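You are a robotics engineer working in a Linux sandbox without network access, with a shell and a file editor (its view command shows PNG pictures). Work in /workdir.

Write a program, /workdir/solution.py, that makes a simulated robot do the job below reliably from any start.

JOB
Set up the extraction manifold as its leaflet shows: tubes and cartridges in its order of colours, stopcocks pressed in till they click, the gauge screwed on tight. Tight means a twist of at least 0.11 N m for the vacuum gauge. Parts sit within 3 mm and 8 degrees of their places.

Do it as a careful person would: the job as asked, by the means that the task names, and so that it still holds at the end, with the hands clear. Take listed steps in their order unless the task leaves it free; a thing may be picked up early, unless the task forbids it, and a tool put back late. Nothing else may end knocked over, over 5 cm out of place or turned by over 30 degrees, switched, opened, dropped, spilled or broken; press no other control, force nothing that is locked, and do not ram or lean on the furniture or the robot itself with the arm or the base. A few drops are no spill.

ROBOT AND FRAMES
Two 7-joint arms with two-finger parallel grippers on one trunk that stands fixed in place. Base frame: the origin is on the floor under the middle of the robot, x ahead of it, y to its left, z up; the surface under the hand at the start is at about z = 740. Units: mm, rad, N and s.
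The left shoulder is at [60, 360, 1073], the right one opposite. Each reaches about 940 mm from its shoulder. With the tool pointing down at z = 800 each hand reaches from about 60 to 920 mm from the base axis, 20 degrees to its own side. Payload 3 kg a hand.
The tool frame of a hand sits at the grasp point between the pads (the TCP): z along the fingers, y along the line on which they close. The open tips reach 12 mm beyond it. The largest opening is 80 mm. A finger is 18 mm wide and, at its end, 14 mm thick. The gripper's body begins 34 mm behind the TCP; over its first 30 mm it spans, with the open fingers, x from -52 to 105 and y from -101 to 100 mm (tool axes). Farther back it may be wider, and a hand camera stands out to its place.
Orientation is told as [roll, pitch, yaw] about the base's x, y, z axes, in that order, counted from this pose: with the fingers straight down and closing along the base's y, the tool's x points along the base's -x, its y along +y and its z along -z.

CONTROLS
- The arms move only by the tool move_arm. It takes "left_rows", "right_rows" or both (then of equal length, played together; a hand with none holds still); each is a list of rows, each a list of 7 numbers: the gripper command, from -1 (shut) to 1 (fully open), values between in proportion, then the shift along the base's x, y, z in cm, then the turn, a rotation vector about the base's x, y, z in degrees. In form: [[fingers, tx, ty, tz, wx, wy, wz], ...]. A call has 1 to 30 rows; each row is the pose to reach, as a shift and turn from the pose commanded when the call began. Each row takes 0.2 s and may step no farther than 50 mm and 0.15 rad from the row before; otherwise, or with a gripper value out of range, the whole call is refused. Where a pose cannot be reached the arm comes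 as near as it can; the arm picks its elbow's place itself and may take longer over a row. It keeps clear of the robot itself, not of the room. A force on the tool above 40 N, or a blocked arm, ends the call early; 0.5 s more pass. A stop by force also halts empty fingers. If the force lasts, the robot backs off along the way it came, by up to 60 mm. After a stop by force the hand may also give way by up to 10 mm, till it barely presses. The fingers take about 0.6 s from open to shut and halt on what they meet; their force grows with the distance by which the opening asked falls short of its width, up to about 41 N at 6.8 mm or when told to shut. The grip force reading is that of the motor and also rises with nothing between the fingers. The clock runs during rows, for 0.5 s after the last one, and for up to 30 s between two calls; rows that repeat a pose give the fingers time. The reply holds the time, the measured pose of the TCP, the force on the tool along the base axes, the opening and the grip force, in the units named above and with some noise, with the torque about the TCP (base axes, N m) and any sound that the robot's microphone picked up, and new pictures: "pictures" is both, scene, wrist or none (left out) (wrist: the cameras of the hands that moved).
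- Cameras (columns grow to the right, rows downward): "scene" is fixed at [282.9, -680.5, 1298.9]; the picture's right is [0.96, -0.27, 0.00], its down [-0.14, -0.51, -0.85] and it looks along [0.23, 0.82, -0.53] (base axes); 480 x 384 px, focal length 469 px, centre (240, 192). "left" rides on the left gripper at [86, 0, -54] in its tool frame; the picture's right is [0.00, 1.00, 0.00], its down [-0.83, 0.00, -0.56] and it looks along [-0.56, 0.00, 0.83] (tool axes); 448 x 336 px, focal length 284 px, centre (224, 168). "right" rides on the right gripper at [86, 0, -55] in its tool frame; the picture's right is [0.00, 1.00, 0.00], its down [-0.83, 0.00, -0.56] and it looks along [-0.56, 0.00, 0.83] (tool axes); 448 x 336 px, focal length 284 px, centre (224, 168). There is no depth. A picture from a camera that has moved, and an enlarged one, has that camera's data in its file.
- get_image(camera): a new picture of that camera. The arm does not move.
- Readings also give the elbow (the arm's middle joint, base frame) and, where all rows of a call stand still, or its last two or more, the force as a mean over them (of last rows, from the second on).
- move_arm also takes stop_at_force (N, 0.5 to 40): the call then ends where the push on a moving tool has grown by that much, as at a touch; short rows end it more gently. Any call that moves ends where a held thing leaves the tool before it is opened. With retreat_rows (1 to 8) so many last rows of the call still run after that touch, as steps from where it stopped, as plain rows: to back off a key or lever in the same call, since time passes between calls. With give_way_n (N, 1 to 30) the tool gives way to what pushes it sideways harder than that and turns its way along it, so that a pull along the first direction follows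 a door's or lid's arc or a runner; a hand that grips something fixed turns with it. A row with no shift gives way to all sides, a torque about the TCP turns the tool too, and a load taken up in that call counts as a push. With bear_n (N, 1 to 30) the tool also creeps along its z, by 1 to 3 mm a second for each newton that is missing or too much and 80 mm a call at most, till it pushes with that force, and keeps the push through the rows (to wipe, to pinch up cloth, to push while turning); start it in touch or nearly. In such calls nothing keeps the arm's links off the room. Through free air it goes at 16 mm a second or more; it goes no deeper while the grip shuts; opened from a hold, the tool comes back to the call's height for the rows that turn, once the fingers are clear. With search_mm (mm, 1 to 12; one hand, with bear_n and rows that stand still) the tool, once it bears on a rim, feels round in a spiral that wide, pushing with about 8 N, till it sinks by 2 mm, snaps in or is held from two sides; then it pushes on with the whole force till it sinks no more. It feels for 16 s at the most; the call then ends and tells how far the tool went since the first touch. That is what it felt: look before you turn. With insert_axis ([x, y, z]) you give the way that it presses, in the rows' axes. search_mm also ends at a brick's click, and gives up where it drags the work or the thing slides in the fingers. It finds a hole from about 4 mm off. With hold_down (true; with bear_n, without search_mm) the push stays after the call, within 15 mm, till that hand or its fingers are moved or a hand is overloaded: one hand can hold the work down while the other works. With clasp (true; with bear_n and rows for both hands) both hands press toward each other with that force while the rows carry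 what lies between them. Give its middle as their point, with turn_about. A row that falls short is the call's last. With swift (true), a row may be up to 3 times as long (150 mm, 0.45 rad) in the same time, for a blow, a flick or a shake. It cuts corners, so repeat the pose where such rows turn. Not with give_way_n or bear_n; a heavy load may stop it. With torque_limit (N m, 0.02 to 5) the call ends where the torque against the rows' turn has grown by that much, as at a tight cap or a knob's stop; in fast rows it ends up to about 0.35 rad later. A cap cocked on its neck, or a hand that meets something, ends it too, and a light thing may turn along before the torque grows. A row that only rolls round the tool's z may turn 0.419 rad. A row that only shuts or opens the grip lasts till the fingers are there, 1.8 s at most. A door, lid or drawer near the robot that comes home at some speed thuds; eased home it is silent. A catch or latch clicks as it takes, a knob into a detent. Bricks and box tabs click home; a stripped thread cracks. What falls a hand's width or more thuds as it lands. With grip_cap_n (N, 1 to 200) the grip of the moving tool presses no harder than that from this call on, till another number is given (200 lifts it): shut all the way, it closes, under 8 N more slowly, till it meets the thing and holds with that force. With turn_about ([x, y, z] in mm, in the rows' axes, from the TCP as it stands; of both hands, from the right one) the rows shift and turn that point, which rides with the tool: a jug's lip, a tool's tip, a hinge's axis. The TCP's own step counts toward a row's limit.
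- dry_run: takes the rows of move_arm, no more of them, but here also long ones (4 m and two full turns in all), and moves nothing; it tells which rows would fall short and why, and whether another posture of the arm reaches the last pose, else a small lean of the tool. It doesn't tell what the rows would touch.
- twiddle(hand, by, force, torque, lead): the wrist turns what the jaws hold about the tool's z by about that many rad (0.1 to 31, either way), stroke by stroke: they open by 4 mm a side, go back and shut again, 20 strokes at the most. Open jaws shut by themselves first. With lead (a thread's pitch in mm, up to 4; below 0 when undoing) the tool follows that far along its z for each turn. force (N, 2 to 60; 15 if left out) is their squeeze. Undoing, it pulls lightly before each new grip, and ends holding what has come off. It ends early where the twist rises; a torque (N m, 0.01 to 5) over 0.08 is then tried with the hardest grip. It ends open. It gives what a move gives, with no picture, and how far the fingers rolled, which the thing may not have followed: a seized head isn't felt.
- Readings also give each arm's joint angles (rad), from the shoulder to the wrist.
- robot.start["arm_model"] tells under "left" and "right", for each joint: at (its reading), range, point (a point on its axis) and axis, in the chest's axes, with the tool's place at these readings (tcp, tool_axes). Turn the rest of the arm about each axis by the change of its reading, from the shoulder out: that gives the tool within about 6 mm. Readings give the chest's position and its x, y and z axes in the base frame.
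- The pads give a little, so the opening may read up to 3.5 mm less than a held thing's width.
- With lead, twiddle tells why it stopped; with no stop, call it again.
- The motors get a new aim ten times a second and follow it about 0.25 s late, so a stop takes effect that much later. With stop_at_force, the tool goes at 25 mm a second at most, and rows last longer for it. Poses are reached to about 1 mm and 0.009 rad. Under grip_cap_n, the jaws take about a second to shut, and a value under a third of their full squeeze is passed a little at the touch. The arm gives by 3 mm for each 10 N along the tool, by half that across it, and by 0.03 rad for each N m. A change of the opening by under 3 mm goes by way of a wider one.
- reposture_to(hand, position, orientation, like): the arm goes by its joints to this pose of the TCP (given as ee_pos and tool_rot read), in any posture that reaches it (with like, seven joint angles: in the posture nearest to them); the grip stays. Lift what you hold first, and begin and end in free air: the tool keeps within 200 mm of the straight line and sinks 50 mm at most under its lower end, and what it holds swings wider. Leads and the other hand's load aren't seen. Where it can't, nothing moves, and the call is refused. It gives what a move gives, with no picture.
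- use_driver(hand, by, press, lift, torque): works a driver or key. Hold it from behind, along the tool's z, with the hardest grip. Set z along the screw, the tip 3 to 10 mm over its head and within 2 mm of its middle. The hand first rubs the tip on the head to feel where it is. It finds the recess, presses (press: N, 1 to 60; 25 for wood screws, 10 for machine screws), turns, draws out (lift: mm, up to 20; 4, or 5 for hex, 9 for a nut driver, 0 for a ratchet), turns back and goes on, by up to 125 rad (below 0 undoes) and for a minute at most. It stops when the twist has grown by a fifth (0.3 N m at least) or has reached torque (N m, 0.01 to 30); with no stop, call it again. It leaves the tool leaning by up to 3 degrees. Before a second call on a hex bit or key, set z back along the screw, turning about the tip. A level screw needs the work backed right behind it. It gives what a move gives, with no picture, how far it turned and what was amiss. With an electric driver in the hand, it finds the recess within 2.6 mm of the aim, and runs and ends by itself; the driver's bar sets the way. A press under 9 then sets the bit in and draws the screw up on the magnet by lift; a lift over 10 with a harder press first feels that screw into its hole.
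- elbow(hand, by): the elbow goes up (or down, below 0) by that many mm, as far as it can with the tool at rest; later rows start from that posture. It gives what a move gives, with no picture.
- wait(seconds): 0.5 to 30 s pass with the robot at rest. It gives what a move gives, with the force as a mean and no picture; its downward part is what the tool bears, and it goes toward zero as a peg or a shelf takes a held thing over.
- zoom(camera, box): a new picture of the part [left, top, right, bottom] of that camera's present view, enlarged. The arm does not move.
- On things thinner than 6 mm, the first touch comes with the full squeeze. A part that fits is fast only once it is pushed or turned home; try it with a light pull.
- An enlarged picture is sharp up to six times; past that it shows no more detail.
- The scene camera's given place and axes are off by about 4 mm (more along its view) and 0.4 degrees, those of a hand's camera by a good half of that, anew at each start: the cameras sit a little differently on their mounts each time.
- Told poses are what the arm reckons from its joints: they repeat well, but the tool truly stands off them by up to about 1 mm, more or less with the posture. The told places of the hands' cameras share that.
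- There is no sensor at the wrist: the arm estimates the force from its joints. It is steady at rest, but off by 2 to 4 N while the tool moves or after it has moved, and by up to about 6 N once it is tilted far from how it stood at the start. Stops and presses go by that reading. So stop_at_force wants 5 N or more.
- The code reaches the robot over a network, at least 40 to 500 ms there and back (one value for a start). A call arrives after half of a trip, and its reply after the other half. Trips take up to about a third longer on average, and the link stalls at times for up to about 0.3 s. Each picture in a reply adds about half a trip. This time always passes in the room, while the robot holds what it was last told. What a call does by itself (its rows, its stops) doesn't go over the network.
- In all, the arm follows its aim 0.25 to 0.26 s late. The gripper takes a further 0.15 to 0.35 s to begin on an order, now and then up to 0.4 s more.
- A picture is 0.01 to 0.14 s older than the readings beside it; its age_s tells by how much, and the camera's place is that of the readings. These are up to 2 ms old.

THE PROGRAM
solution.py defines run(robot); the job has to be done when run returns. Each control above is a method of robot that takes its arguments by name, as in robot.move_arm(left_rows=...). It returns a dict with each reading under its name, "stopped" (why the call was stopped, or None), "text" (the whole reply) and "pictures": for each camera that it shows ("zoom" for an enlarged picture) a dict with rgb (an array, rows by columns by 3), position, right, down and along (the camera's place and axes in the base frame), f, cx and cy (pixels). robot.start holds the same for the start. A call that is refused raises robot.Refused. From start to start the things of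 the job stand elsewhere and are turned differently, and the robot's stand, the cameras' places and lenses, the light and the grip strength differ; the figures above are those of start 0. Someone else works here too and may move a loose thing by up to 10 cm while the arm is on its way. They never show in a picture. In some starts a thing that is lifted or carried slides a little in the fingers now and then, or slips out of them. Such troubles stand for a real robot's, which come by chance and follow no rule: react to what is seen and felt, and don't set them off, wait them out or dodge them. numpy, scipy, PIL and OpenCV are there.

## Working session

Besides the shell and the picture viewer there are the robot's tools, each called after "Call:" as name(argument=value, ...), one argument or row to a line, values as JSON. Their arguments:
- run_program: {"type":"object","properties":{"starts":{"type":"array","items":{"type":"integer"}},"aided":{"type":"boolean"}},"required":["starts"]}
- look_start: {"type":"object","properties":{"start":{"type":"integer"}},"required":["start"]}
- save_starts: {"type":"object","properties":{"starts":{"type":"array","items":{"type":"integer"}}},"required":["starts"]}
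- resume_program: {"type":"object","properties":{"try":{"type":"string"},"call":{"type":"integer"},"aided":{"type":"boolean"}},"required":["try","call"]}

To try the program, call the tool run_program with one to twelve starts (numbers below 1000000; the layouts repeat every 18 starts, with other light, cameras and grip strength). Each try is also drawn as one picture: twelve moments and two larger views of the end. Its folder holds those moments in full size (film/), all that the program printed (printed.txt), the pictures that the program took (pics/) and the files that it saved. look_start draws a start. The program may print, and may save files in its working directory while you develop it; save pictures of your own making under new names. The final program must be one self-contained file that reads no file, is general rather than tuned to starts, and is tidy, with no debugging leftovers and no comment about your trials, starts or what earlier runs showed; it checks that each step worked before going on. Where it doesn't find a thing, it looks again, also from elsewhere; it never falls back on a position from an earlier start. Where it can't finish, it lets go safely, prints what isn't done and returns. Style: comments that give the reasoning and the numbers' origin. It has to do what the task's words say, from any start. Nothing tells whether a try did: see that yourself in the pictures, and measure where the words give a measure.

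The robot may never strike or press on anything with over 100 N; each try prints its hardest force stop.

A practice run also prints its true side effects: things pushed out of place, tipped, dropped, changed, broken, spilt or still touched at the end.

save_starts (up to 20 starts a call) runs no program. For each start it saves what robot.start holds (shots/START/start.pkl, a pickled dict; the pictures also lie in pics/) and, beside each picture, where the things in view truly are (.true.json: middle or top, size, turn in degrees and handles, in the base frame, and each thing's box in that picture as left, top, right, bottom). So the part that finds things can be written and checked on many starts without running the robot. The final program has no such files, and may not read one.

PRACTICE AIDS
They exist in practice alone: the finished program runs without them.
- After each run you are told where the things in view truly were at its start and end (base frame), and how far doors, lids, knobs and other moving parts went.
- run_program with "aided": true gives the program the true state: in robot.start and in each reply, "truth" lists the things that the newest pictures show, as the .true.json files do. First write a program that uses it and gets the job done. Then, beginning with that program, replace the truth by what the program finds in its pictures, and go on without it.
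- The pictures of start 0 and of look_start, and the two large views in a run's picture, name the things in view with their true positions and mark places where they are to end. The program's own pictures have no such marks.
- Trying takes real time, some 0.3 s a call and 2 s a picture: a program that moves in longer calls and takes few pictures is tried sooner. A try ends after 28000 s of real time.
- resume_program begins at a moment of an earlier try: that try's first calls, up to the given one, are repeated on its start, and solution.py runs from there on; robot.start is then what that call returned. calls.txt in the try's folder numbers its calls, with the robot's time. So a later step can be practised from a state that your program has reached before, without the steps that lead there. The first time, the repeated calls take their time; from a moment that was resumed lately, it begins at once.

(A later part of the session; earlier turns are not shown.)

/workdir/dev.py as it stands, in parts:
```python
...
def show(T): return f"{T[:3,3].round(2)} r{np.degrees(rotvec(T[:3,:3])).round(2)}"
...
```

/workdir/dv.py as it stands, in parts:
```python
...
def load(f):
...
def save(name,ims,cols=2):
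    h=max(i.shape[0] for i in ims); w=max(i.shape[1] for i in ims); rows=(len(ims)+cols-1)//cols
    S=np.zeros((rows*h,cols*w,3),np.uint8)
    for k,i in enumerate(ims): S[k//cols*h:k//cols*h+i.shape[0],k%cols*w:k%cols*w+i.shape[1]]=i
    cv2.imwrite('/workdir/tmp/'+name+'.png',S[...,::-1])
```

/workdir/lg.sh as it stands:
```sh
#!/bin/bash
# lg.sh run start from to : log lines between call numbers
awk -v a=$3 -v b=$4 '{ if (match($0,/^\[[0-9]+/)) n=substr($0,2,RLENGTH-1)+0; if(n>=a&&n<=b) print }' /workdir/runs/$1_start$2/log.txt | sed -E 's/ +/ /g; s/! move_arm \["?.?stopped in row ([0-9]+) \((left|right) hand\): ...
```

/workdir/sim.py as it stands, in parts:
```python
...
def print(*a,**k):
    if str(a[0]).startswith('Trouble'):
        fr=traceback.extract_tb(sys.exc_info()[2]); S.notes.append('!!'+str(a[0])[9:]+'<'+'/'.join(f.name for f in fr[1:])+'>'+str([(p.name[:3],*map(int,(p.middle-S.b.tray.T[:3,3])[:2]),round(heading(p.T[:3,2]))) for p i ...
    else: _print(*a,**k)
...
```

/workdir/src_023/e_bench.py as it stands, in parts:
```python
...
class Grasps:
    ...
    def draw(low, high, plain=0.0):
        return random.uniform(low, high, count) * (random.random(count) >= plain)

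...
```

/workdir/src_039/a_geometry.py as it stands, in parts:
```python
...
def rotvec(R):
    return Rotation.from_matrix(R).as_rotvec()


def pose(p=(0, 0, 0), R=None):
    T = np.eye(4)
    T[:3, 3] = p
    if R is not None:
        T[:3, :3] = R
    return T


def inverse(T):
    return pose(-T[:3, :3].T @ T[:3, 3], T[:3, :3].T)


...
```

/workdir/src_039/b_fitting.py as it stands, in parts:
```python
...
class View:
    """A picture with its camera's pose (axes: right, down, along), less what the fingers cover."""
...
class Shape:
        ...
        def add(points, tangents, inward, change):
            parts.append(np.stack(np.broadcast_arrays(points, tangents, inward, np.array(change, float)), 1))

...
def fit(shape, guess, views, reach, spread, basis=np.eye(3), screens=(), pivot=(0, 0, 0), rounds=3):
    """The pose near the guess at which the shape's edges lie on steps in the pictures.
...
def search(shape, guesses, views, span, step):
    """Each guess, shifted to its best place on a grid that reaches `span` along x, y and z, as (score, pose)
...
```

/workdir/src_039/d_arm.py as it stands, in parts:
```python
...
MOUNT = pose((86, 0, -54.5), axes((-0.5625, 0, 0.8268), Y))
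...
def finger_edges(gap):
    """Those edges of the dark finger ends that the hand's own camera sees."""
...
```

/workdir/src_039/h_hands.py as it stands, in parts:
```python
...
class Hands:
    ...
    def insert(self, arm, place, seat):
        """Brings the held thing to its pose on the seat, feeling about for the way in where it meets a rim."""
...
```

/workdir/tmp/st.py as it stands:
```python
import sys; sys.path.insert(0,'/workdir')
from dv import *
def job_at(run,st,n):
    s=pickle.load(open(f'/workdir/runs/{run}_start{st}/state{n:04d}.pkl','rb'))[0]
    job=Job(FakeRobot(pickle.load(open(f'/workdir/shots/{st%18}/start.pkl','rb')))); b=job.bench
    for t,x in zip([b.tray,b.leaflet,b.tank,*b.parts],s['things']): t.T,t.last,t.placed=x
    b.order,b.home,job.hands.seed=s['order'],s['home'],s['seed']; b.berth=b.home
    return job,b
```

```bash
cd /workdir; ./lg.sh 039 121 0 110 200 | grep -v "\] touch" | head -70
```

```text
[4 5s] measure lid [0.58] moved [0.9 -3.4 -0.3] [-0. 0. 0.] at [735. 335. 767.] tilt 0
[4 5s] measure carrier [0.83] moved [-0.3 -2.3 -0.2] [-0. 0. 1.] at [629. 346. 802.] tilt 0
[4 5s] measure gauge [0.95] moved [-0.1 -2.2 1.] [-0. 0. -0.] at [514. -234. 763.] tilt 0
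[4 5s] measure tank [0.32] moved [0. -2.5 0.1] [-0. -0. 1.] at [700. 77. 812.] tilt 0
[14 52s] locate red cartridge [0.68, 0.67, 0.68, 0.67, 0.68, 0.38, 0.39, 0.39, 0.29, 0.39] True p [588. -251. 752.] at [592. -270. 748.] tilt 78
[15 52s] locate yellow cartridge [0.64, 0.64, 0.65, 0.47, 0.5, 0.35, 0.25, 0.31, 0.3, 0.24] True p [507. -157. 752.] at [512. -158. 752.] tilt 88
[16 52s] locate stopcock [0.48, 0.47, 0.48, 0.45, 0.48, 0.21, 0.2, 0.22, 0.2, 0.22] True p [499. -107. 752.] at [497. -101. 753.] tilt 88
[17 52s] locate stopcock [0.36, 0.19] True p [660. -275. 752.] at [654. -278. 745.] tilt 91
[18 52s] locate stopcock [0.47, 0.46, 0.47, 0.46, 0.47, 0.25] True p [791. -4. 752.] at [792. -11. 751.] tilt 89
[22 69s] locate stopcock [0.58, 0.32] True p [552. 104. 752.] at [553. 110. 751.] tilt 89
[31 98s] locate green cartridge [0.71, 0.7, 0.7, 0.71, 0.7, 0.36, 0.36, 0.36, 0.37, 0.37] True p [520. -40. 752.] at [521. -41. 753.] tilt 89
[32 98s] locate blue cartridge [0.76, 0.76, 0.78, 0.76, 0.78, 0.35, 0.37, 0.36, 0.36, 0.38] True p [505. -3. 752.] at [523. 9. 751.] tilt 85
[32 98s] STEP sink_carrier state30 cpu 41 pics 18
[34 105s] measure tank [0.31] moved [4.5 2.8 0.] [0. -0. -1.] at [704. 80. 812.] tilt 0
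[34 105s] PICK carrier
[36 110s] measure carrier [0.61] moved [2.7 3.5 -0.7] [-0. -0. -0.] at [632. 350. 801.] tilt 0
[36 110s] grasp carrier left cost 1.9 toolz [-0. 0. -1.] w 24 axis [0. 0. -1.] at [0. 0. 108.]
[41 120s] holds left p[631.6 350.3 898.2] z[-0.01 -0. -1.] F[-0.8, -1.3, -3.0] gap 13.9 gf 31.3
[42 120s] grip carrier [0.42, 0.51] slid [-2.2 -1.6 3.2] [-0. 0. 0.] at [633. 352. 843.] tilt 0 
[45 130s] grip carrier [0.64, 0.64] slid [0.8 -0.1 -0.2] [-0. -0. -0.] at [704. 110. 947.] tilt 1 
[47 133s] lower carrier off [0.7 -0.7 120.7] left p[706.6 109.8 985.9] z[-0.01 0. -1.] F[-1.6, -1.5, 0.1] gap 13.9 gf 30.6
[49 134s] grip carrier [0.67, 0.67] slid [0. -0.4 -0.1] [0. 0. 0.] at [704. 109. 939.] tilt 1 
[51 138s] lower carrier off [0.4 -0.8 120.9] left p[706.8 109.6 986.] z[-0.01 0. -1.] F[-0.9, -1.2, 0.4] gap 13.9 gf 30.8
[53 138s] grip carrier [0.64, 0.65] slid [0.1 -0.4 -0.3] [0. 0. 0.] at [704. 108. 939.] tilt 0 
[55 142s] lower carrier off [0. 0.1 120.8] left p[706.5 108.4 985.8] z[-0.01 0. -1.] F[-1.0, -1.3, -0.5] gap 13.9 gf 31.6
[57 143s] grip carrier [0.65, 0.65] slid [0.1 -0.4 -0.2] [0. 0. 0.] at [704. 107. 939.] tilt 0 
[59 146s] lower carrier off [1.5 -0. 120.8] left p[707.2 112.2 985.8] z[0. 0. -1.] F[-0.6, -1.4, 1.1] gap 13.6 gf 31.1
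[61 147s] grip carrier [0.66, 0.66] slid [0.2 -0.5 -0.2] [0. 0. 0.] at [704. 111. 939.] tilt 0 
[63 151s] lower carrier off [-0.4 0. 121.] left p[708. 109.2 986.] z[-0. 0. -1.] F[-0.2, -0.5, 0.2] gap 13.6 gf 31.8
[65 152s] grip carrier [0.67, 0.67] slid [-0.1 -0.5 -0.] [0. 0. 0.] at [706. 108. 939.] tilt 0 
[67 155s] lower carrier off [1.3 -0.2 120.6] left p[705.3 111.1 985.8] z[0. 0. -1.] F[-0.7, -0.1, 0.0] gap 13.6 gf 31.1
[69 156s] grip carrier [0.65, 0.65] slid [0.1 -0.6 -0.1] [0. 0. 0.] at [702. 110. 938.] tilt 0 
[71 160s] lower carrier off [0.7 0.3 120.6] left p[708.9 111.8 985.8] z[-0. 0. -1.] F[-1.5, -0.9, 0.6] gap 13.6 gf 30.6
[73 161s] grip carrier [0.67, 0.66] slid [0.1 -0.6 -0.1] [0. 0. -0.] at [706. 110. 939.] tilt 0 
[75 164s] lower carrier off [0.2 -0.3 120.8] left p[704.8 109.3 985.9] z[-0. -0. -1.] F[-1.1, -1.0, 0.6] gap 13.6 gf 30.8
[77 165s] grip carrier [0.68, 0.68] slid [0.3 -0.6 -0.1] [0. 0. 0.] at [702. 108. 939.] tilt 0 
[79 168s] lower carrier off [1.1 0.1 120.5] left p[706.1 106.8 985.7] z[0.01 -0. -1.] F[-2.1, 0.1, -0.7] gap 13.6 gf 31.2
[81 169s] grip carrier [0.68, 0.68] slid [0.3 -0.6 -0.2] [0. 0. 0.] at [704. 106. 938.] tilt 0 
[83 173s] lower carrier off [1.2 -0. 120.8] left p[706.8 113.6 985.9] z[0.01 0. -1.] F[0.4, -2.0, 0.6] gap 13.6 gf 31.4
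[85 174s] grip carrier [0.65, 0.65] slid [0.3 -0.7 -0.1] [1. 0. 0.] at [704. 112. 939.] tilt 0 
[87 177s] lower carrier off [0.2 -0.8 120.6] left p[707.9 106.3 985.7] z[0. -0. -1.] F[-1.2, -0.3, 1.0] gap 13.6 gf 31.1
[89 178s] grip carrier [0.64, 0.64] slid [0.4 -0.6 -0.1] [0. 0. -0.] at [706. 106. 939.] tilt 0 
[91 182s] lower carrier off [-0. -0.6 120.7] left p[704.6 113. 985.8] z[-0. -0. -1.] F[0.0, -0.8, -0.4] gap 13.6 gf 31.5
[93 182s] grip carrier [0.67, 0.67] slid [0.2 -0.7 -0.] [0. 0. -0.] at [702. 112. 938.] tilt 0 
[95 186s] lower carrier off [0.3 -0.1 120.5] left p[708.6 113.6 985.7] z[-0. -0. -1.] F[0.2, -1.0, 0.4] gap 13.6 gf 30.6
[97 187s] grip carrier [0.66, 0.66] slid [0.2 -0.7 -0.] [0. 0. 0.] at [706. 112. 939.] tilt 0 
[99 190s] lower carrier off [1.2 -0.4 120.5] left p[704.8 106.8 985.7] z[0.01 -0. -1.] F[0.2, -1.8, 0.5] gap 13.6 gf 31.3
[101 191s] grip carrier [0.68, 0.68] slid [0.3 -0.6 -0.2] [0. 0. -0.] at [702. 106. 939.] tilt 0 
[103 195s] lower carrier off [-0.1 -1.1 120.8] left p[710. 109.5 985.8] z[-0. -0. -1.] F[0.3, -1.0, 1.3] gap 13.6 gf 31.1
[105 196s] grip carrier [0.65, 0.66] slid [0.5 -0.6 -0.1] [0. 0. -0.] at [708. 109. 939.] tilt 0 
[107 199s] lower carrier off [0.4 -0.6 120.8] left p[703.1 109.7 985.9] z[-0. -0. -1.] F[-1.1, -2.0, -0.1] gap 13.6 gf 30.5
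[109 200s] grip carrier [0.66, 0.66] slid [0.2 -0.6 0.1] [0. 1. 0.] at [700. 108. 938.] tilt 0 
[109 200s] TROUBLE the carrier does not go in
```

```bash
cd /workdir; ./lg.sh 039 121 110 600 200 | grep -v "\] touch" | grep -v " grip \| lower " | head -80;  ./lg.sh 039 121 395 600 200 | grep " grip \| lower " | tail -22
```

```text
[118 220s] measure tank [0.31] moved [0.3 0.7 0.] [-0. 0. -0.] at [704. 81. 812.] tilt 0
[118 220s] PICK carrier
[120 224s] measure carrier [0.58] moved [0.2 -2. -0.6] [0. -0. -0.] at [631. 348. 802.] tilt 0
[120 224s] grasp carrier left cost 1.9 toolz [0. 0. -1.] w 24 axis [0. 0. -1.] at [0. 0. 108.]
[125 234s] holds left p[630.9 347.7 897.6] z[0. 0. -1.] F[-0.7, -1.1, -2.5] gap 13.9 gf 31.4
[193 316s] TROUBLE the carrier does not go in
[202 336s] measure tank [0.32] moved [-0.2 0.6 0.] [0. 0. -0.] at [704. 81. 812.] tilt 0
[202 336s] PICK carrier
[204 340s] measure carrier [0.59] moved [0.1 -1.7 -0.6] [-0. -0. 0.] at [632. 346. 802.] tilt 0
[204 340s] grasp carrier left cost 1.9 toolz [0. -0. -1.] w 24 axis [0. 0. -1.] at [0. 0. 108.]
[209 351s] holds left p[631.4 346. 898.2] z[-0. 0. -1.] F[-1.1, -1.4, -3.2] gap 13.9 gf 31.4
[277 431s] TROUBLE the carrier does not go in
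[286 451s] measure tank [0.27] moved [0.1 2.4 0.] [0. 0. -0.] at [704. 84. 812.] tilt 0
[286 451s] PICK carrier
[288 455s] measure carrier [0.63] moved [0.4 -1.5 -0.6] [-0. -0. 0.] at [631. 345. 802.] tilt 0
[288 455s] grasp carrier left cost 1.9 toolz [0. -0. -1.] w 24 axis [0. 0. -1.] at [0. 0. 108.]
[293 466s] holds left p[631.1 344.9 898.7] z[-0.01 -0. -1.] F[0.5, -0.3, -3.7] gap 13.9 gf 30.4
[361 546s] TROUBLE the carrier does not go in
[370 567s] measure tank [0.31] moved [-2.4 -2.8 0.] [-0. -0. 1.] at [702. 81. 812.] tilt 0
[370 567s] PICK carrier
[372 572s] measure carrier [0.59] moved [0.3 -1.9 -0.6] [-0. -0. -0.] at [631. 343. 802.] tilt 0
[372 572s] grasp carrier left cost 1.9 toolz [0. -0. -1.] w 24 axis [0. 0. -1.] at [0. 0. 108.]
[378 584s] TROUBLE the fingers missed the carrier
[381 589s] measure carrier [0.62] moved [0.6 1.4 -0.4] [0. -0. 0.] at [581. 332. 802.] tilt 0
[385 601s] EXAMINE carrier [0.61, 0.61, 0.61, 0.61, 0.44, 0.61, 0.61, 0.44] True p [581. 332. 799.] at [580. 329. 801.] tilt 1 
[387 609s] measure tank [0.3] moved [2.6 2.7 0.] [-0. -0. -1.] at [704. 83. 812.] tilt 0
[387 609s] PICK carrier
[390 621s] measure carrier [0.72] moved [-5.9 0.7 -0.2] [-0. -0. -0.] at [574. 330. 800.] tilt 1
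[390 621s] grasp carrier left cost 2.3 toolz [-0. 0.01 -1.] w 24 axis [-0. -0. -1.] at [-0. -0. 108.]
[395 632s] holds left p[574.5 329.6 897.5] z[-0.01 0.01 -1.] F[0.0, -0.7, -4.1] gap 13.9 gf 30.8
[462 707s] TROUBLE the carrier does not go in
[470 722s] measure tank [0.29] moved [-4.5 -6.3 0.] [0. 0. -0.] at [699. 77. 812.] tilt 0
[470 722s] PICK carrier
[473 735s] measure carrier [0.61] moved [6.3 3.5 -0.8] [-0. 0. -0.] at [582. 334. 801.] tilt 0
[473 735s] grasp carrier left cost 2.2 toolz [-0. -0. -1.] w 24 axis [0. 0. -1.] at [0. 0. 108.]
[478 746s] holds left p[581.4 333.9 897.6] z[-0. -0. -1.] F[-0.3, -1.4, -4.2] gap 13.9 gf 31.8
[509 794s] measure carrier [0.5] moved [-3.2 3. -0.4] [0. 0. 0.] at [697. 109. 813.] tilt 0
[511 798s] measure carrier [0.52] moved [0.4 1.1 -0.3] [-0. 0. 0.] at [697. 110. 812.] tilt 0
[511 798s] TROUBLE the carrier is off its place
[514 803s] measure tank [0.31] moved [-4.1 -0.8 0.] [0. 0. 1.] at [696. 76. 812.] tilt 0
[514 803s] PICK carrier
[516 807s] measure carrier [0.0] moved [0. 0. 0.] [0. 0. 0.] at [693. 110. 812.] tilt 0
[518 811s] measure carrier [0.0] moved [0. 0. 0.] [0. 0. 0.] at [693. 110. 812.] tilt 0
[518 811s] TROUBLE the carrier is not where it should be
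[518 811s] Traceback (most recent call last):
 File "solution.py", line 2442, in _
 try: f(self)
 ~^^^^^^
 File "solution.py", line 2037, in do
 self.attempt(self.sink_carrier)
 ~~~~~~~~~~~~^^^^^^^^^^^^^^^^^^^
 File "solution.py", line 2355, in <lambda>
 f=getattr(cls,name); setattr(cls,name,lambda self,*a,**k:g(f,self,*a,**k))
 ~^^^^^^^^^^^^^^^
 File "solution.py", line 2435, in _
 f(self,step,*a)
 ~^^^^^^^^^^^^^^
 File "solution.py", line 2031, in attempt
 raise Trouble(f'it went wrong {TRIES} times over')
it went wrong 8 times over

[518 811s] TROUBLE it went wrong 8 times over
[448 693s] lower carrier off [0.1 -0.5 120.8] left p[708.7 115.1 984.2] z[0. 0. -1.] F[0.8, -0.7, -0.5] gap 13.9 gf 31.4
[450 694s] grip carrier [0.66, 0.66] slid [0.4 -0.5 -0.] [0. 1. 0.] at [706. 115. 939.] tilt 0 
[452 697s] lower carrier off [0.3 0.3 120.9] left p[705.1 109.3 984.4] z[0. 0.01 -1.] F[0.4, -1.4, -0.1] gap 13.9 gf 31.3
[454 698s] grip carrier [0.65, 0.65] slid [0.5 -0.5 -0.1] [0. 0. 0.] at [702. 110. 938.] tilt 0 
[456 702s] lower carrier off [-0.2 -0.3 120.7] left p[710.3 112.1 984.2] z[0. 0. -1.] F[-1.8, -1.0, -0.1] gap 13.9 gf 30.7
[458 702s] grip carrier [0.66, 0.66] slid [0.5 -0.5 -0.] [0. 1. 0.] at [708. 112. 938.] tilt 0 
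[460 706s] lower carrier off [0.6 -0.4 120.7] left p[703.4 111.9 984.2] z[0.01 0. -1.] F[-1.2, -1.9, -1.6] gap 13.9 gf 30.6
[462 707s] grip carrier [0.65, 0.65] slid [0.5 -0.5 0.] [0. 1. 0.] at [701. 112. 938.] tilt 0 
[465 714s] lower carrier off [0.1 -0.4 -0.6] left p[577.2 328.3 854.4] z[0.01 0.02 -1.] F[0.0, -1.6, -1.2] gap 13.9 gf 30.9
[479 746s] grip carrier [0.44, 0.53] slid [-2.2 -1.5 2.9] [-0. -0. 0.] at [583. 336. 843.] tilt 0 
[482 756s] grip carrier [0.6, 0.6] slid [0.9 -0.1 -0.] [-1. -0. -0.] at [700. 107. 947.] tilt 0 
[484 759s] lower carrier off [0.3 0.3 121.] left p[702.5 107.3 985.2] z[-0.01 0.01 -1.] F[-0.2, -0.3, 0.1] gap 13.9 gf 31.0
[486 760s] grip carrier [0.62, 0.62] slid [0.1 -0.1 -0.] [-0. 0. -0.] at [700. 107. 939.] tilt 0 
[488 764s] lower carrier off [0.7 -0.3 120.7] left p[702.4 106.9 984.9] z[-0.01 0. -1.] F[-0.4, -1.4, 0.2] gap 13.9 gf 31.0
[490 765s] grip carrier [0.63, 0.63] slid [0.2 -0.1 -0.] [-0. 0. -0.] at [700. 106. 938.] tilt 0 
[492 768s] lower carrier off [-0. -0.1 120.5] left p[702.2 105.1 984.7] z[-0.01 0. -1.] F[-0.1, -1.0, -0.3] gap 13.9 gf 31.1
[494 769s] grip carrier [0.63, 0.63] slid [0.3 -0.1 -0.] [-0. 0. 0.] at [699. 104. 938.] tilt 0 
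[496 773s] lower carrier off [-0. -0. 120.8] left p[702.3 109. 985.] z[-0.01 0. -1.] F[-1.1, -1.0, 0.9] gap 13.9 gf 30.6
[498 774s] grip carrier [0.66, 0.66] slid [0.3 -0.2 0.] [-0. 0. -0.] at [699. 108. 939.] tilt 0 
[500 777s] lower carrier off [1.2 0.2 120.6] left p[705.2 106.3 984.8] z[-0.01 0. -1.] F[0.7, -1.3, -0.5] gap 13.9 gf 31.7
[502 778s] grip carrier [0.67, 0.66] slid [0.3 -0.2 -0.1] [-0. 0. -0.] at [702. 106. 939.] tilt 0 
[505 789s] lower carrier off [-0.8 -0.2 0.1] left p[700.2 108.4 864.2] z[-0.02 -0. -1.] F[-0.4, -5.9, 0.0] gap 13.9 gf 31.3
```

```bash
cd /workdir; cat dv.py; ls runs/039_start121 | head -30; cat > tmp/t73.py <<'EOF'
import sys; sys.path.insert(0,'/workdir/tmp')
from st import *
ims=[]
for n,k in ((34,'measure'),(36,'measure'),(42,'grip'),(45,'grip')):
    th,T0,T,V,A,S=load(f'runs/039_start121/v{n:04d}_{k}.pkl'); print(V[0].eye,V[0].camera[:3,2],V[0].f)
    ims.append(draw(V[0],[(th.shape,T)],2))
save('a1',ims,2)
for st in (121,129,112,114):
    s=pickle.load(open(sorted(glob.glob(f'runs/039_start{st}/state*.pkl'))[0],'rb'))[0]
    for a in s['arms']:
        D=inverse(MOUNT)@a[0]; print(st,(a[0]-MOUNT)[:3,3],np.degrees(rotvec(D[:3,:3])),a[1])
EOF
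python3 tmp/t73.py
```

```text
from dev import *
def load(f):
    kind,colour,T0,T,views,arms,solids=pickle.load(open(f,'rb'))
    shape={'stopcock':STOPCOCK,'lid':LID,'tank':TANK,'carrier':CARRIER,'gauge':GAUGE}.get(kind) or (CARTRIDGES if kind=='cartridge' else TUBES)[colour]
    V=[];A=[]
    for d in views:
        k=int(np.argmin([np.linalg.norm((a[1]@MOUNT)[:3,3]-d['camera'][:3,3]) for a in arms]))
        v=View(d,d['camera'],arms[k][0]); v.clear=d['clear']; V.append(v); A.append(arms[k])
    th=Thing(kind,shape,colour); th.T=T0
    return th,T0,T,V,A,[Solid(*s) for s in solids]
def save(name,ims,cols=2):
    h=max(i.shape[0] for i in ims); w=max(i.shape[1] for i in ims); rows=(len(ims)+cols-1)//cols
    S=np.zeros((rows*h,cols*w,3),np.uint8)
    for k,i in enumerate(ims): S[k//cols*h:k//cols*h+i.shape[0],k%cols*w:k%cols*w+i.shape[1]]=i
    cv2.imwrite('/workdir/tmp/'+name+'.png',S[...,::-1])
calls.txt
film
film.png
log.txt
pics
printed.txt
solution.py
state0030.pkl
v0004_measure.pkl
v0014_locate.pkl
v0015_locate.pkl
v0016_locate.pkl
v0017_locate.pkl
v0018_locate.pkl
v0022_locate.pkl
v0031_locate.pkl
v0032_locate.pkl
v0034_measure.pkl
v0036_measure.pkl
v0042_grip.pkl
v0045_grip.pkl
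v0049_grip.pkl
v0053_grip.pkl
v0057_grip.pkl
v0061_grip.pkl
v0065_grip.pkl
v0069_grip.pkl
v0073_grip.pkl
v0077_grip.pkl
v0081_grip.pkl
[ 698.33  109.09 1069.51] [-0. -0. -1.] 283.5
[ 614.18  261.2  1003.27] [ 0.09  0.56 -0.83] 359.6
[616.56 265.84 957.31] [ 0.09  0.55 -0.83] 283.5
[ 707.56  198.71 1060.36] [-0.   -0.57 -0.82] 283.5
121 [-0.11  1.61 -4.43] [-0.03 -0.07  0.03] [196.5 204.5 197.5]
121 [ 1.01 -0.5  -0.81] [-0.07 -0.12 -0.14] [184. 174. 160.]
129 [0.36 2.16 1.76] [-0.01  0.01 -0.06] [162.5 159.  152.5]
129 [ 0.34  1.63 -2.59] [-0.09  0.05 -0.02] [167. 158. 145.]
112 [-4.09  0.46  1.04] [-0.05  0.03  0.19] [150.  142.5 137. ]
112 [ 0.59  0.26 -2.26] [-0.07 -0.02 -0.09] [161. 156. 148.]
114 [ 2.72  0.64 -2.59] [-0.03 -0.08 -0.23] [198.  195.  187.5]
114 [ 2.41  0.91 -4.56] [-0.08  0.07  0.13] [195. 178. 168.]
```

View /workdir/tmp/a1.png

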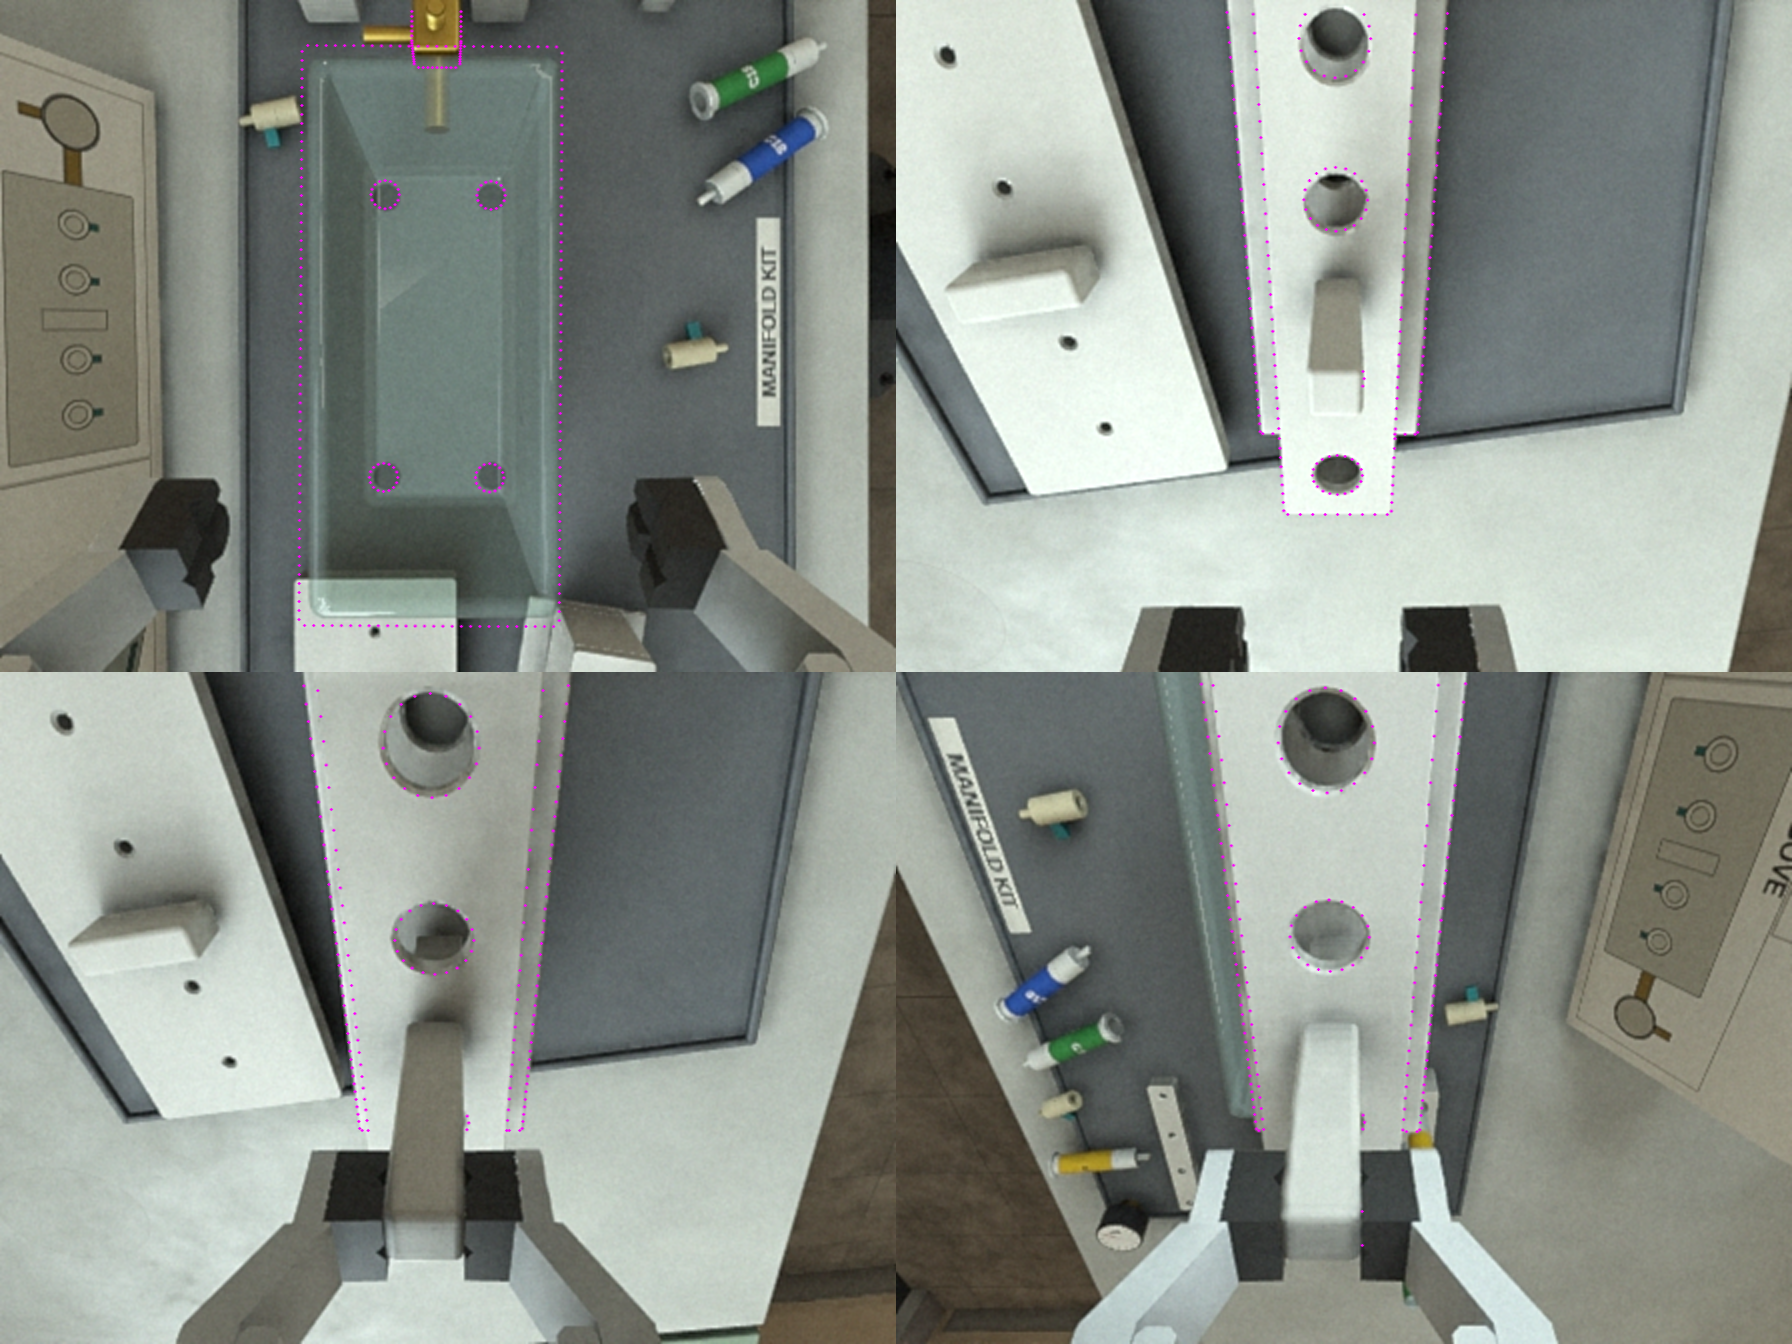

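Call:
save_starts(
  starts=[121],
)

```text
shots/121: start.pkl, pics/000_scene.true.json, pics/000_right.true.json, pics/000_left.true.json
```

```bash
cd /workdir; ls runs/039_start121/pics | head -8; head -8 runs/039_start121/calls.txt | cut -c1-150; ls shots | wc -l; cat dev.py | head -60
```

```text
000_left.json
000_left.png
000_right.json
000_right.png
000_scene.json
000_scene.png
002_left.json
002_left.png
1 2.4 s move_arm
2 2.6 s get_image
3 5.3 s move_arm
4 5.5 s get_image
5 33.2 s move_arm
6 36.8 s move_arm
7 37.1 s get_image
8 38.2 s zoom
19
"""Development helpers: load src modules into one namespace."""
import glob, pickle, sys, json, time
for f in sorted(glob.glob('/workdir/src/*.py')): exec(compile(open(f).read(),f,'exec'))
from meas import sheet, ld
np.set_printoptions(suppress=True,precision=2,linewidth=170)
NOM=pose((86,0,-54.5),np.array([[0,1,0],[-.8268,0,-.5625],[-.5625,0,.8268]]).T)
NOM[:3,:3]=Rotation.from_matrix(NOM[:3,:3]).as_matrix()
def told(s,h): return pose(s[h+'_ee_pos'],Rotation.from_euler('xyz',s[h+'_tool_rot']).as_matrix()@DOWN)
def which(c,s): return min(['left','right'],key=lambda h:np.linalg.norm(np.array(s[h+'_ee_pos'])-c['position']))
def draw(view,items,scale=1,screens=()):
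    im=cv2.resize(view.rgb,None,fx=scale,fy=scale,interpolation=cv2.INTER_CUBIC)
    for sh,T in items:
        e=sh.outline(carry(inverse(T),view.eye)); P=carry(T,e[:,0]); P=P[view.shows(P,screens)]
        for u in view.pixels(P)*scale-.5: cv2.circle(im,tuple(int(x*16) for x in u),14,(255,0,255),-1,cv2.LINE_AA,4)
    return im
def show(T): return f"{T[:3,3].round(2)} r{np.degrees(rotvec(T[:3,:3])).round(2)}"
def _pads(gap,yb=9.72,x=8.75,zt=12.0,zr=-5.4,rho=4.0,yr=8.4):
    s=Shape()
    for k in (-1,1):
        y=lambda d:k*(gap/2+d)
        s.line((x,y(yb),-5),(x,y(yb),7),-k*Y,DARK,step=.6)
        m=unit([66,0,80])
        s.line(np.array([x-rho,y(2.5),zt-rho])+rho*m,np.array([x-rho,y(9),zt-rho])+rho*m,-Z,DARK,step=.5)
        s.line((-x,y(2),zr),(-x,y(7.5),zr),Z,DARK,step=.5)
        s.line((-7.5,y(yr),zr),(7.5,y(yr),zr),-k*Y,DARK,step=1)
    return s
def mounts(i):
    s=pickle.load(open(f'/workdir/shots/{i}/start.pkl','rb')); M={}
    for h in ['right','left']:
        c=s['pictures'][h]
        T,q=fit(_pads(s[h+'_finger_gap']),pose(),[View(c,NOM,np.percentile(c['rgb'],95)*np.ones(3))],7,(3,3,3,.25,.25,.25),pivot=NOM[:3,3],rounds=4)
        M[h]=inverse(T)@NOM
    return M
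def vw(run,n,M,white=(210,210,210)):
    c,s=ld(run,n); h=which(c,s); return View(c,told(s,h)@M[h],white)
def asview(d,M=None,white=(210,210,210)):
    cam=d['tool']@M[d['hand']] if M else d['camera']
    v=View(d,cam,white,[Solid(*s) for s in d.get('screens',())]); v.hand=d.get('hand')
    if 'clear' in d: v.clear=d['clear']
    return v
def survey(i):
    f=[g for r in ('009','010','011') for g in glob.glob(f'/workdir/runs/{r}_start{i}/log.pkl')][0]
    log=pickle.load(open(f,'rb'))[0]; M={}
    for h in ['left','right']:
        d=log['views']['fing'+h]
        T,q=fit(_pads(d['gap']),pose(),[View(d,NOM,np.percentile(d['rgb'],95)*np.ones(3))],7,(3,3,3,.25,.25,.25),pivot=NOM[:3,3],rounds=4)
        M[h]=inverse(T)@NOM
    log['M']=M
    log['V']={n:asview(d,M) for n,d in log['views'].items()}
    log['things']=lambda n:[t for t in log['truth'].values() if n in t['name']]
    return log
def survey2(i):
    s=survey(i); b=pickle.load(open(f'/workdir/tmp/big{i}.pkl','rb')); s.update(b); W={}
    P=np.concatenate([carry(b['tray'],[(-35+dx,-261+y,30) for dx in(-12,0,12) for y in(-42,0,42)]),carry(b['lid'],[(x,y,17.5) for x in(-30,30) for y in(-80,-50,50,80)])])
    for h,n in(('left','overL'),('right','overR')):
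        v=s['V'][n]; W[h]=np.median(sample(v.rgb,v.pixels(P[v.shows(P)])),0)
    s['W']=W; s['V']={n:asview(d,s['M'],W[d['hand']]) for n,d in s['views'].items()}
    return s
def screens_of(s):
    K=s['tray']
```

```bash
cd /workdir; cat runs/039_start121/pics/002_left.json | head -c 900; echo; ls runs/039_start121/pics | sed -n 7,14p; ls -d runs/03*_start* | wc -l; cat > tmp/t74.py <<'EOF'
import sys,os; sys.path.insert(0,'/workdir/tmp')
from st import *
from PIL import Image
def pics(d,h):
    out=[]
    for f in sorted(glob.glob(f'{d}/pics/00[0-9]_{h}.png'))[:2]:
        j=json.load(open(f[:-3]+'json')); j=j.get('camera',j) if isinstance(j.get('camera'),dict) else j
        out.append(dict(rgb=np.array(Image.open(f).convert('RGB')),f=j['f'],cx=j['cx'],cy=j['cy']))
    return out
def views(d,h): return [View(p,MOUNT,np.full(3,np.percentile(p['rgb'],95))) for p in pics(d,h)]
SP=(3,3,3,.25,.25,.25)
if __name__=='__main__':
    V=views('runs/039_start121','left'); sh=finger_edges(79.9)
    T,q=fit(sh,pose(),V,7,SP,pivot=MOUNT[:3,3],rounds=4); print(show(inverse(T)),q)
    ims=[draw(v,[(sh,T)],4)[800:] for v in V]
    for y in (-4,0,4):
        for z in (-5,0,5):
            T,q=fit(sh,pose(y*Y+z*MOUNT[:3,2]),V,5,SP,pivot=MOUNT[:3,3],rounds=4); print(y,z,show(inverse(T)),round(q,2))
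    save('a1',ims,1)
EOF
python3 tmp/t74.py
```

```text
{"position": [520.3, 280.2, 1259.1], "right": [0.0021, 1.0, 0.0009], "down": [1.0, -0.0021, 0.0021], "along": [0.0021, 0.0009, -1.0], "f": 283.5, "cx": 224.0, "cy": 168.0, "age_s": 0.027}
002_left.json
002_left.png
005_right.json
005_right.png
009_left.json
009_left.png
010_zoom.json
010_zoom.png
43
[-0.13  1.48 -4.47] r[ 0.04 -0.03  0.06] 0.5551226417508384
-4 -5 [-5.92  5.07  0.82] r[-0.1  -0.05  0.06] 0.27
-4 0 [-0.13  1.51 -4.47] r[ 0.07 -0.02  0.1 ] 0.56
-4 5 [ 3.42  3.99 -7.51] r[-0.05 -0.06  0.03] 0.86
0 -5 [-0.3   1.54  1.23] r[-0.13 -0.01  0.04] 0.22
0 0 [-0.13  1.48 -4.47] r[ 0.04 -0.02  0.06] 0.56
0 5 [-0.12  1.49 -4.49] r[ 0.04 -0.    0.06] 0.56
4 -5 [-3.46 -0.57  4.14] r[-0.1  0.   0. ] 0.14
4 0 [ 1.46 -2.24  1.7 ] r[-0.02  0.03 -0.03] 0.12
4 5 [ 4.94 -1.76 -1.31] r[-0.11  0.04  0.01] 0.18
```

View /workdir/tmp/a1.png

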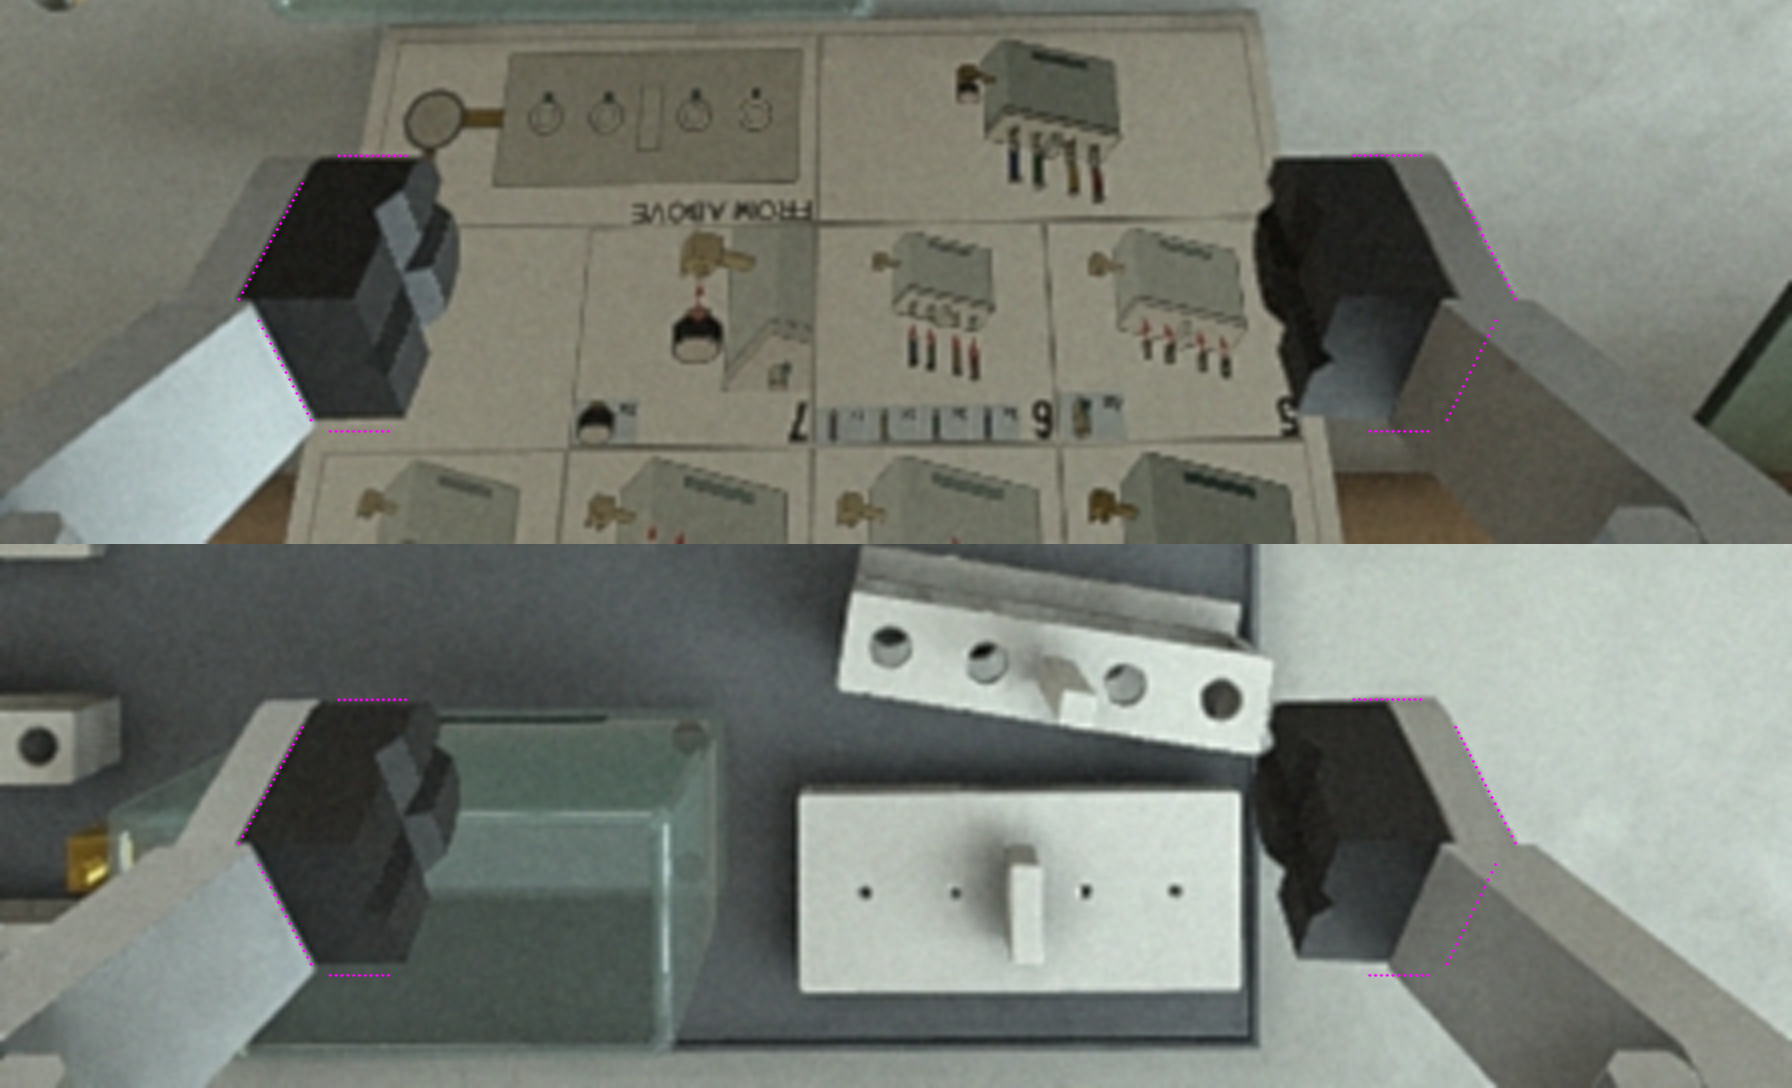

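```bash
cd /workdir; cat > tmp/t75.py <<'EOF'
import sys,os; sys.path.insert(0,'/workdir/tmp')
from t74 import *
sh=finger_edges(79.9); seen=set(); R=[]
def new(V):
    guess=search(sh,[pose()],V,(12,9,14),1.2)[0][1]
    fits=[fit(sh,T,V,r,SP,pivot=MOUNT[:3,3],rounds=4) for T,r in ((guess,3),)]
    return max(fits,key=lambda h:h[1])
t=0
for d in sorted(glob.glob('runs/0[23]*_start*'))[::-1]:
    st=int(d.split('start')[1])
    if st in seen or not glob.glob(d+'/pics/002_left.png') or not glob.glob(d+'/pics/00[45]_right.png'): continue
    seen.add(st)
    for h in ('left','right'):
        V=views(d,h)
        T,q=fit(sh,pose(),V,7,SP,pivot=MOUNT[:3,3],rounds=4); t0=time.time(); T2,q2=new(V); t+=time.time()-t0
        m,m2=inverse(T)@MOUNT,inverse(T2)@MOUNT; R.append(np.r_[q,q2,(m2-MOUNT)[:3,3]@MOUNT[:3,:3],np.linalg.norm((m-m2)[:3,3])])
        if R[-1][-1]>0.4 or q2<0.7: print(d,h,R[-1])
R=np.array(R); print(len(R),t/len(R)); print(R.mean(0),R.std(0),R.min(0),R.max(0),sep='\n')
EOF
python3 tmp/t75.py
```

```text
runs/039_start121 left [ 0.56  0.86  3.97  1.37 -8.12  5.24]
170 0.10082331404966467
[ 0.88  0.88  0.26 -0.01  0.08  0.08]
[0.04 0.04 1.45 1.37 2.9  0.4 ]
[ 0.56  0.78 -3.97 -3.44 -8.12  0.  ]
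[0.96 0.96 4.1  3.19 6.94 5.24]
```

```bash
cd /workdir; grep -n "TROUBLE\|STEP\|DRAG\|SHIFT\|EXAMINE" runs/039_start129/log.txt | cut -c1-190 | sed -n 6,60p
```

```text
70:[125 256s] STEP close_lid state124 cpu 55 pics 39
80:[147 313s] STEP press_stopcock 29.0 state146 cpu 58 pics 43
81:[147 313s] SHIFT red cartridge
89:[165 379s] SHIFT red cartridge
96:[181 446s] DRAG to [  2. 220.]
100:[197 489s] SHIFT stopcock
105:[203 508s] TROUBLE <run_path>.Trouble: the stopcock is not where it should be
107:[215 540s]   EXAMINE stopcock [0.67, 0.51, 0.45, 0.68, 0.45, 0.69, 0.42, 0.54, 0.53, 0.38, 0.65] True p [513. 190. 771.] at [503. 172. 772.] tilt 92 propped
108:[215 540s] SHIFT stopcock
111:[217 572s] TROUBLE <run_path>.Trouble: no hand has room to take the stopcock
112:[218 574s] SHIFT stopcock
115:[220 590s] TROUBLE <run_path>.Trouble: no hand has room to take the stopcock
116:[221 592s] SHIFT stopcock
119:[223 607s] TROUBLE <run_path>.Trouble: no hand has room to take the stopcock
120:[224 609s] SHIFT stopcock
123:[226 627s] TROUBLE <run_path>.Trouble: no hand has room to take the stopcock
124:[227 630s] SHIFT stopcock
127:[229 649s] TROUBLE <run_path>.Trouble: no hand has room to take the stopcock
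128:[230 652s] SHIFT stopcock
132:[234 674s] TROUBLE <run_path>.Trouble: the stopcock is not where it should be
134:[242 688s] DRAG to [0. 0.]
153:[294 824s] STEP press_stopcock -29.0 state293 cpu 278 pics 76
154:[294 824s] SHIFT yellow cartridge
162:[311 895s] SHIFT stopcock
186:[365 1025s] STEP press_stopcock 69.0 state364 cpu 350 pics 87
187:[365 1025s] SHIFT stopcock
212:[416 1151s] STEP press_stopcock -69.0 state415 cpu 385 pics 96
213:[416 1151s] SHIFT stopcock
241:[476 1297s] STEP plug_cartridge yellow 29.0 state475 cpu 419 pics 107
250:[494 1343s] STEP plug_cartridge green -29.0 state493 cpu 428 pics 111
251:[494 1343s] SHIFT green cartridge
266:[528 1439s] STEP plug_cartridge red 69.0 state527 cpu 456 pics 117
275:[549 1494s] STEP plug_cartridge blue -69.0 state548 cpu 463 pics 121
285:[569 1543s] STEP click_again state568 cpu 470 pics 125
286:[569 1543s] STEP set_gauge state568 cpu 470 pics 125
296:[586 1578s] STEP tighten_gauge state585 cpu 475 pics 129
```

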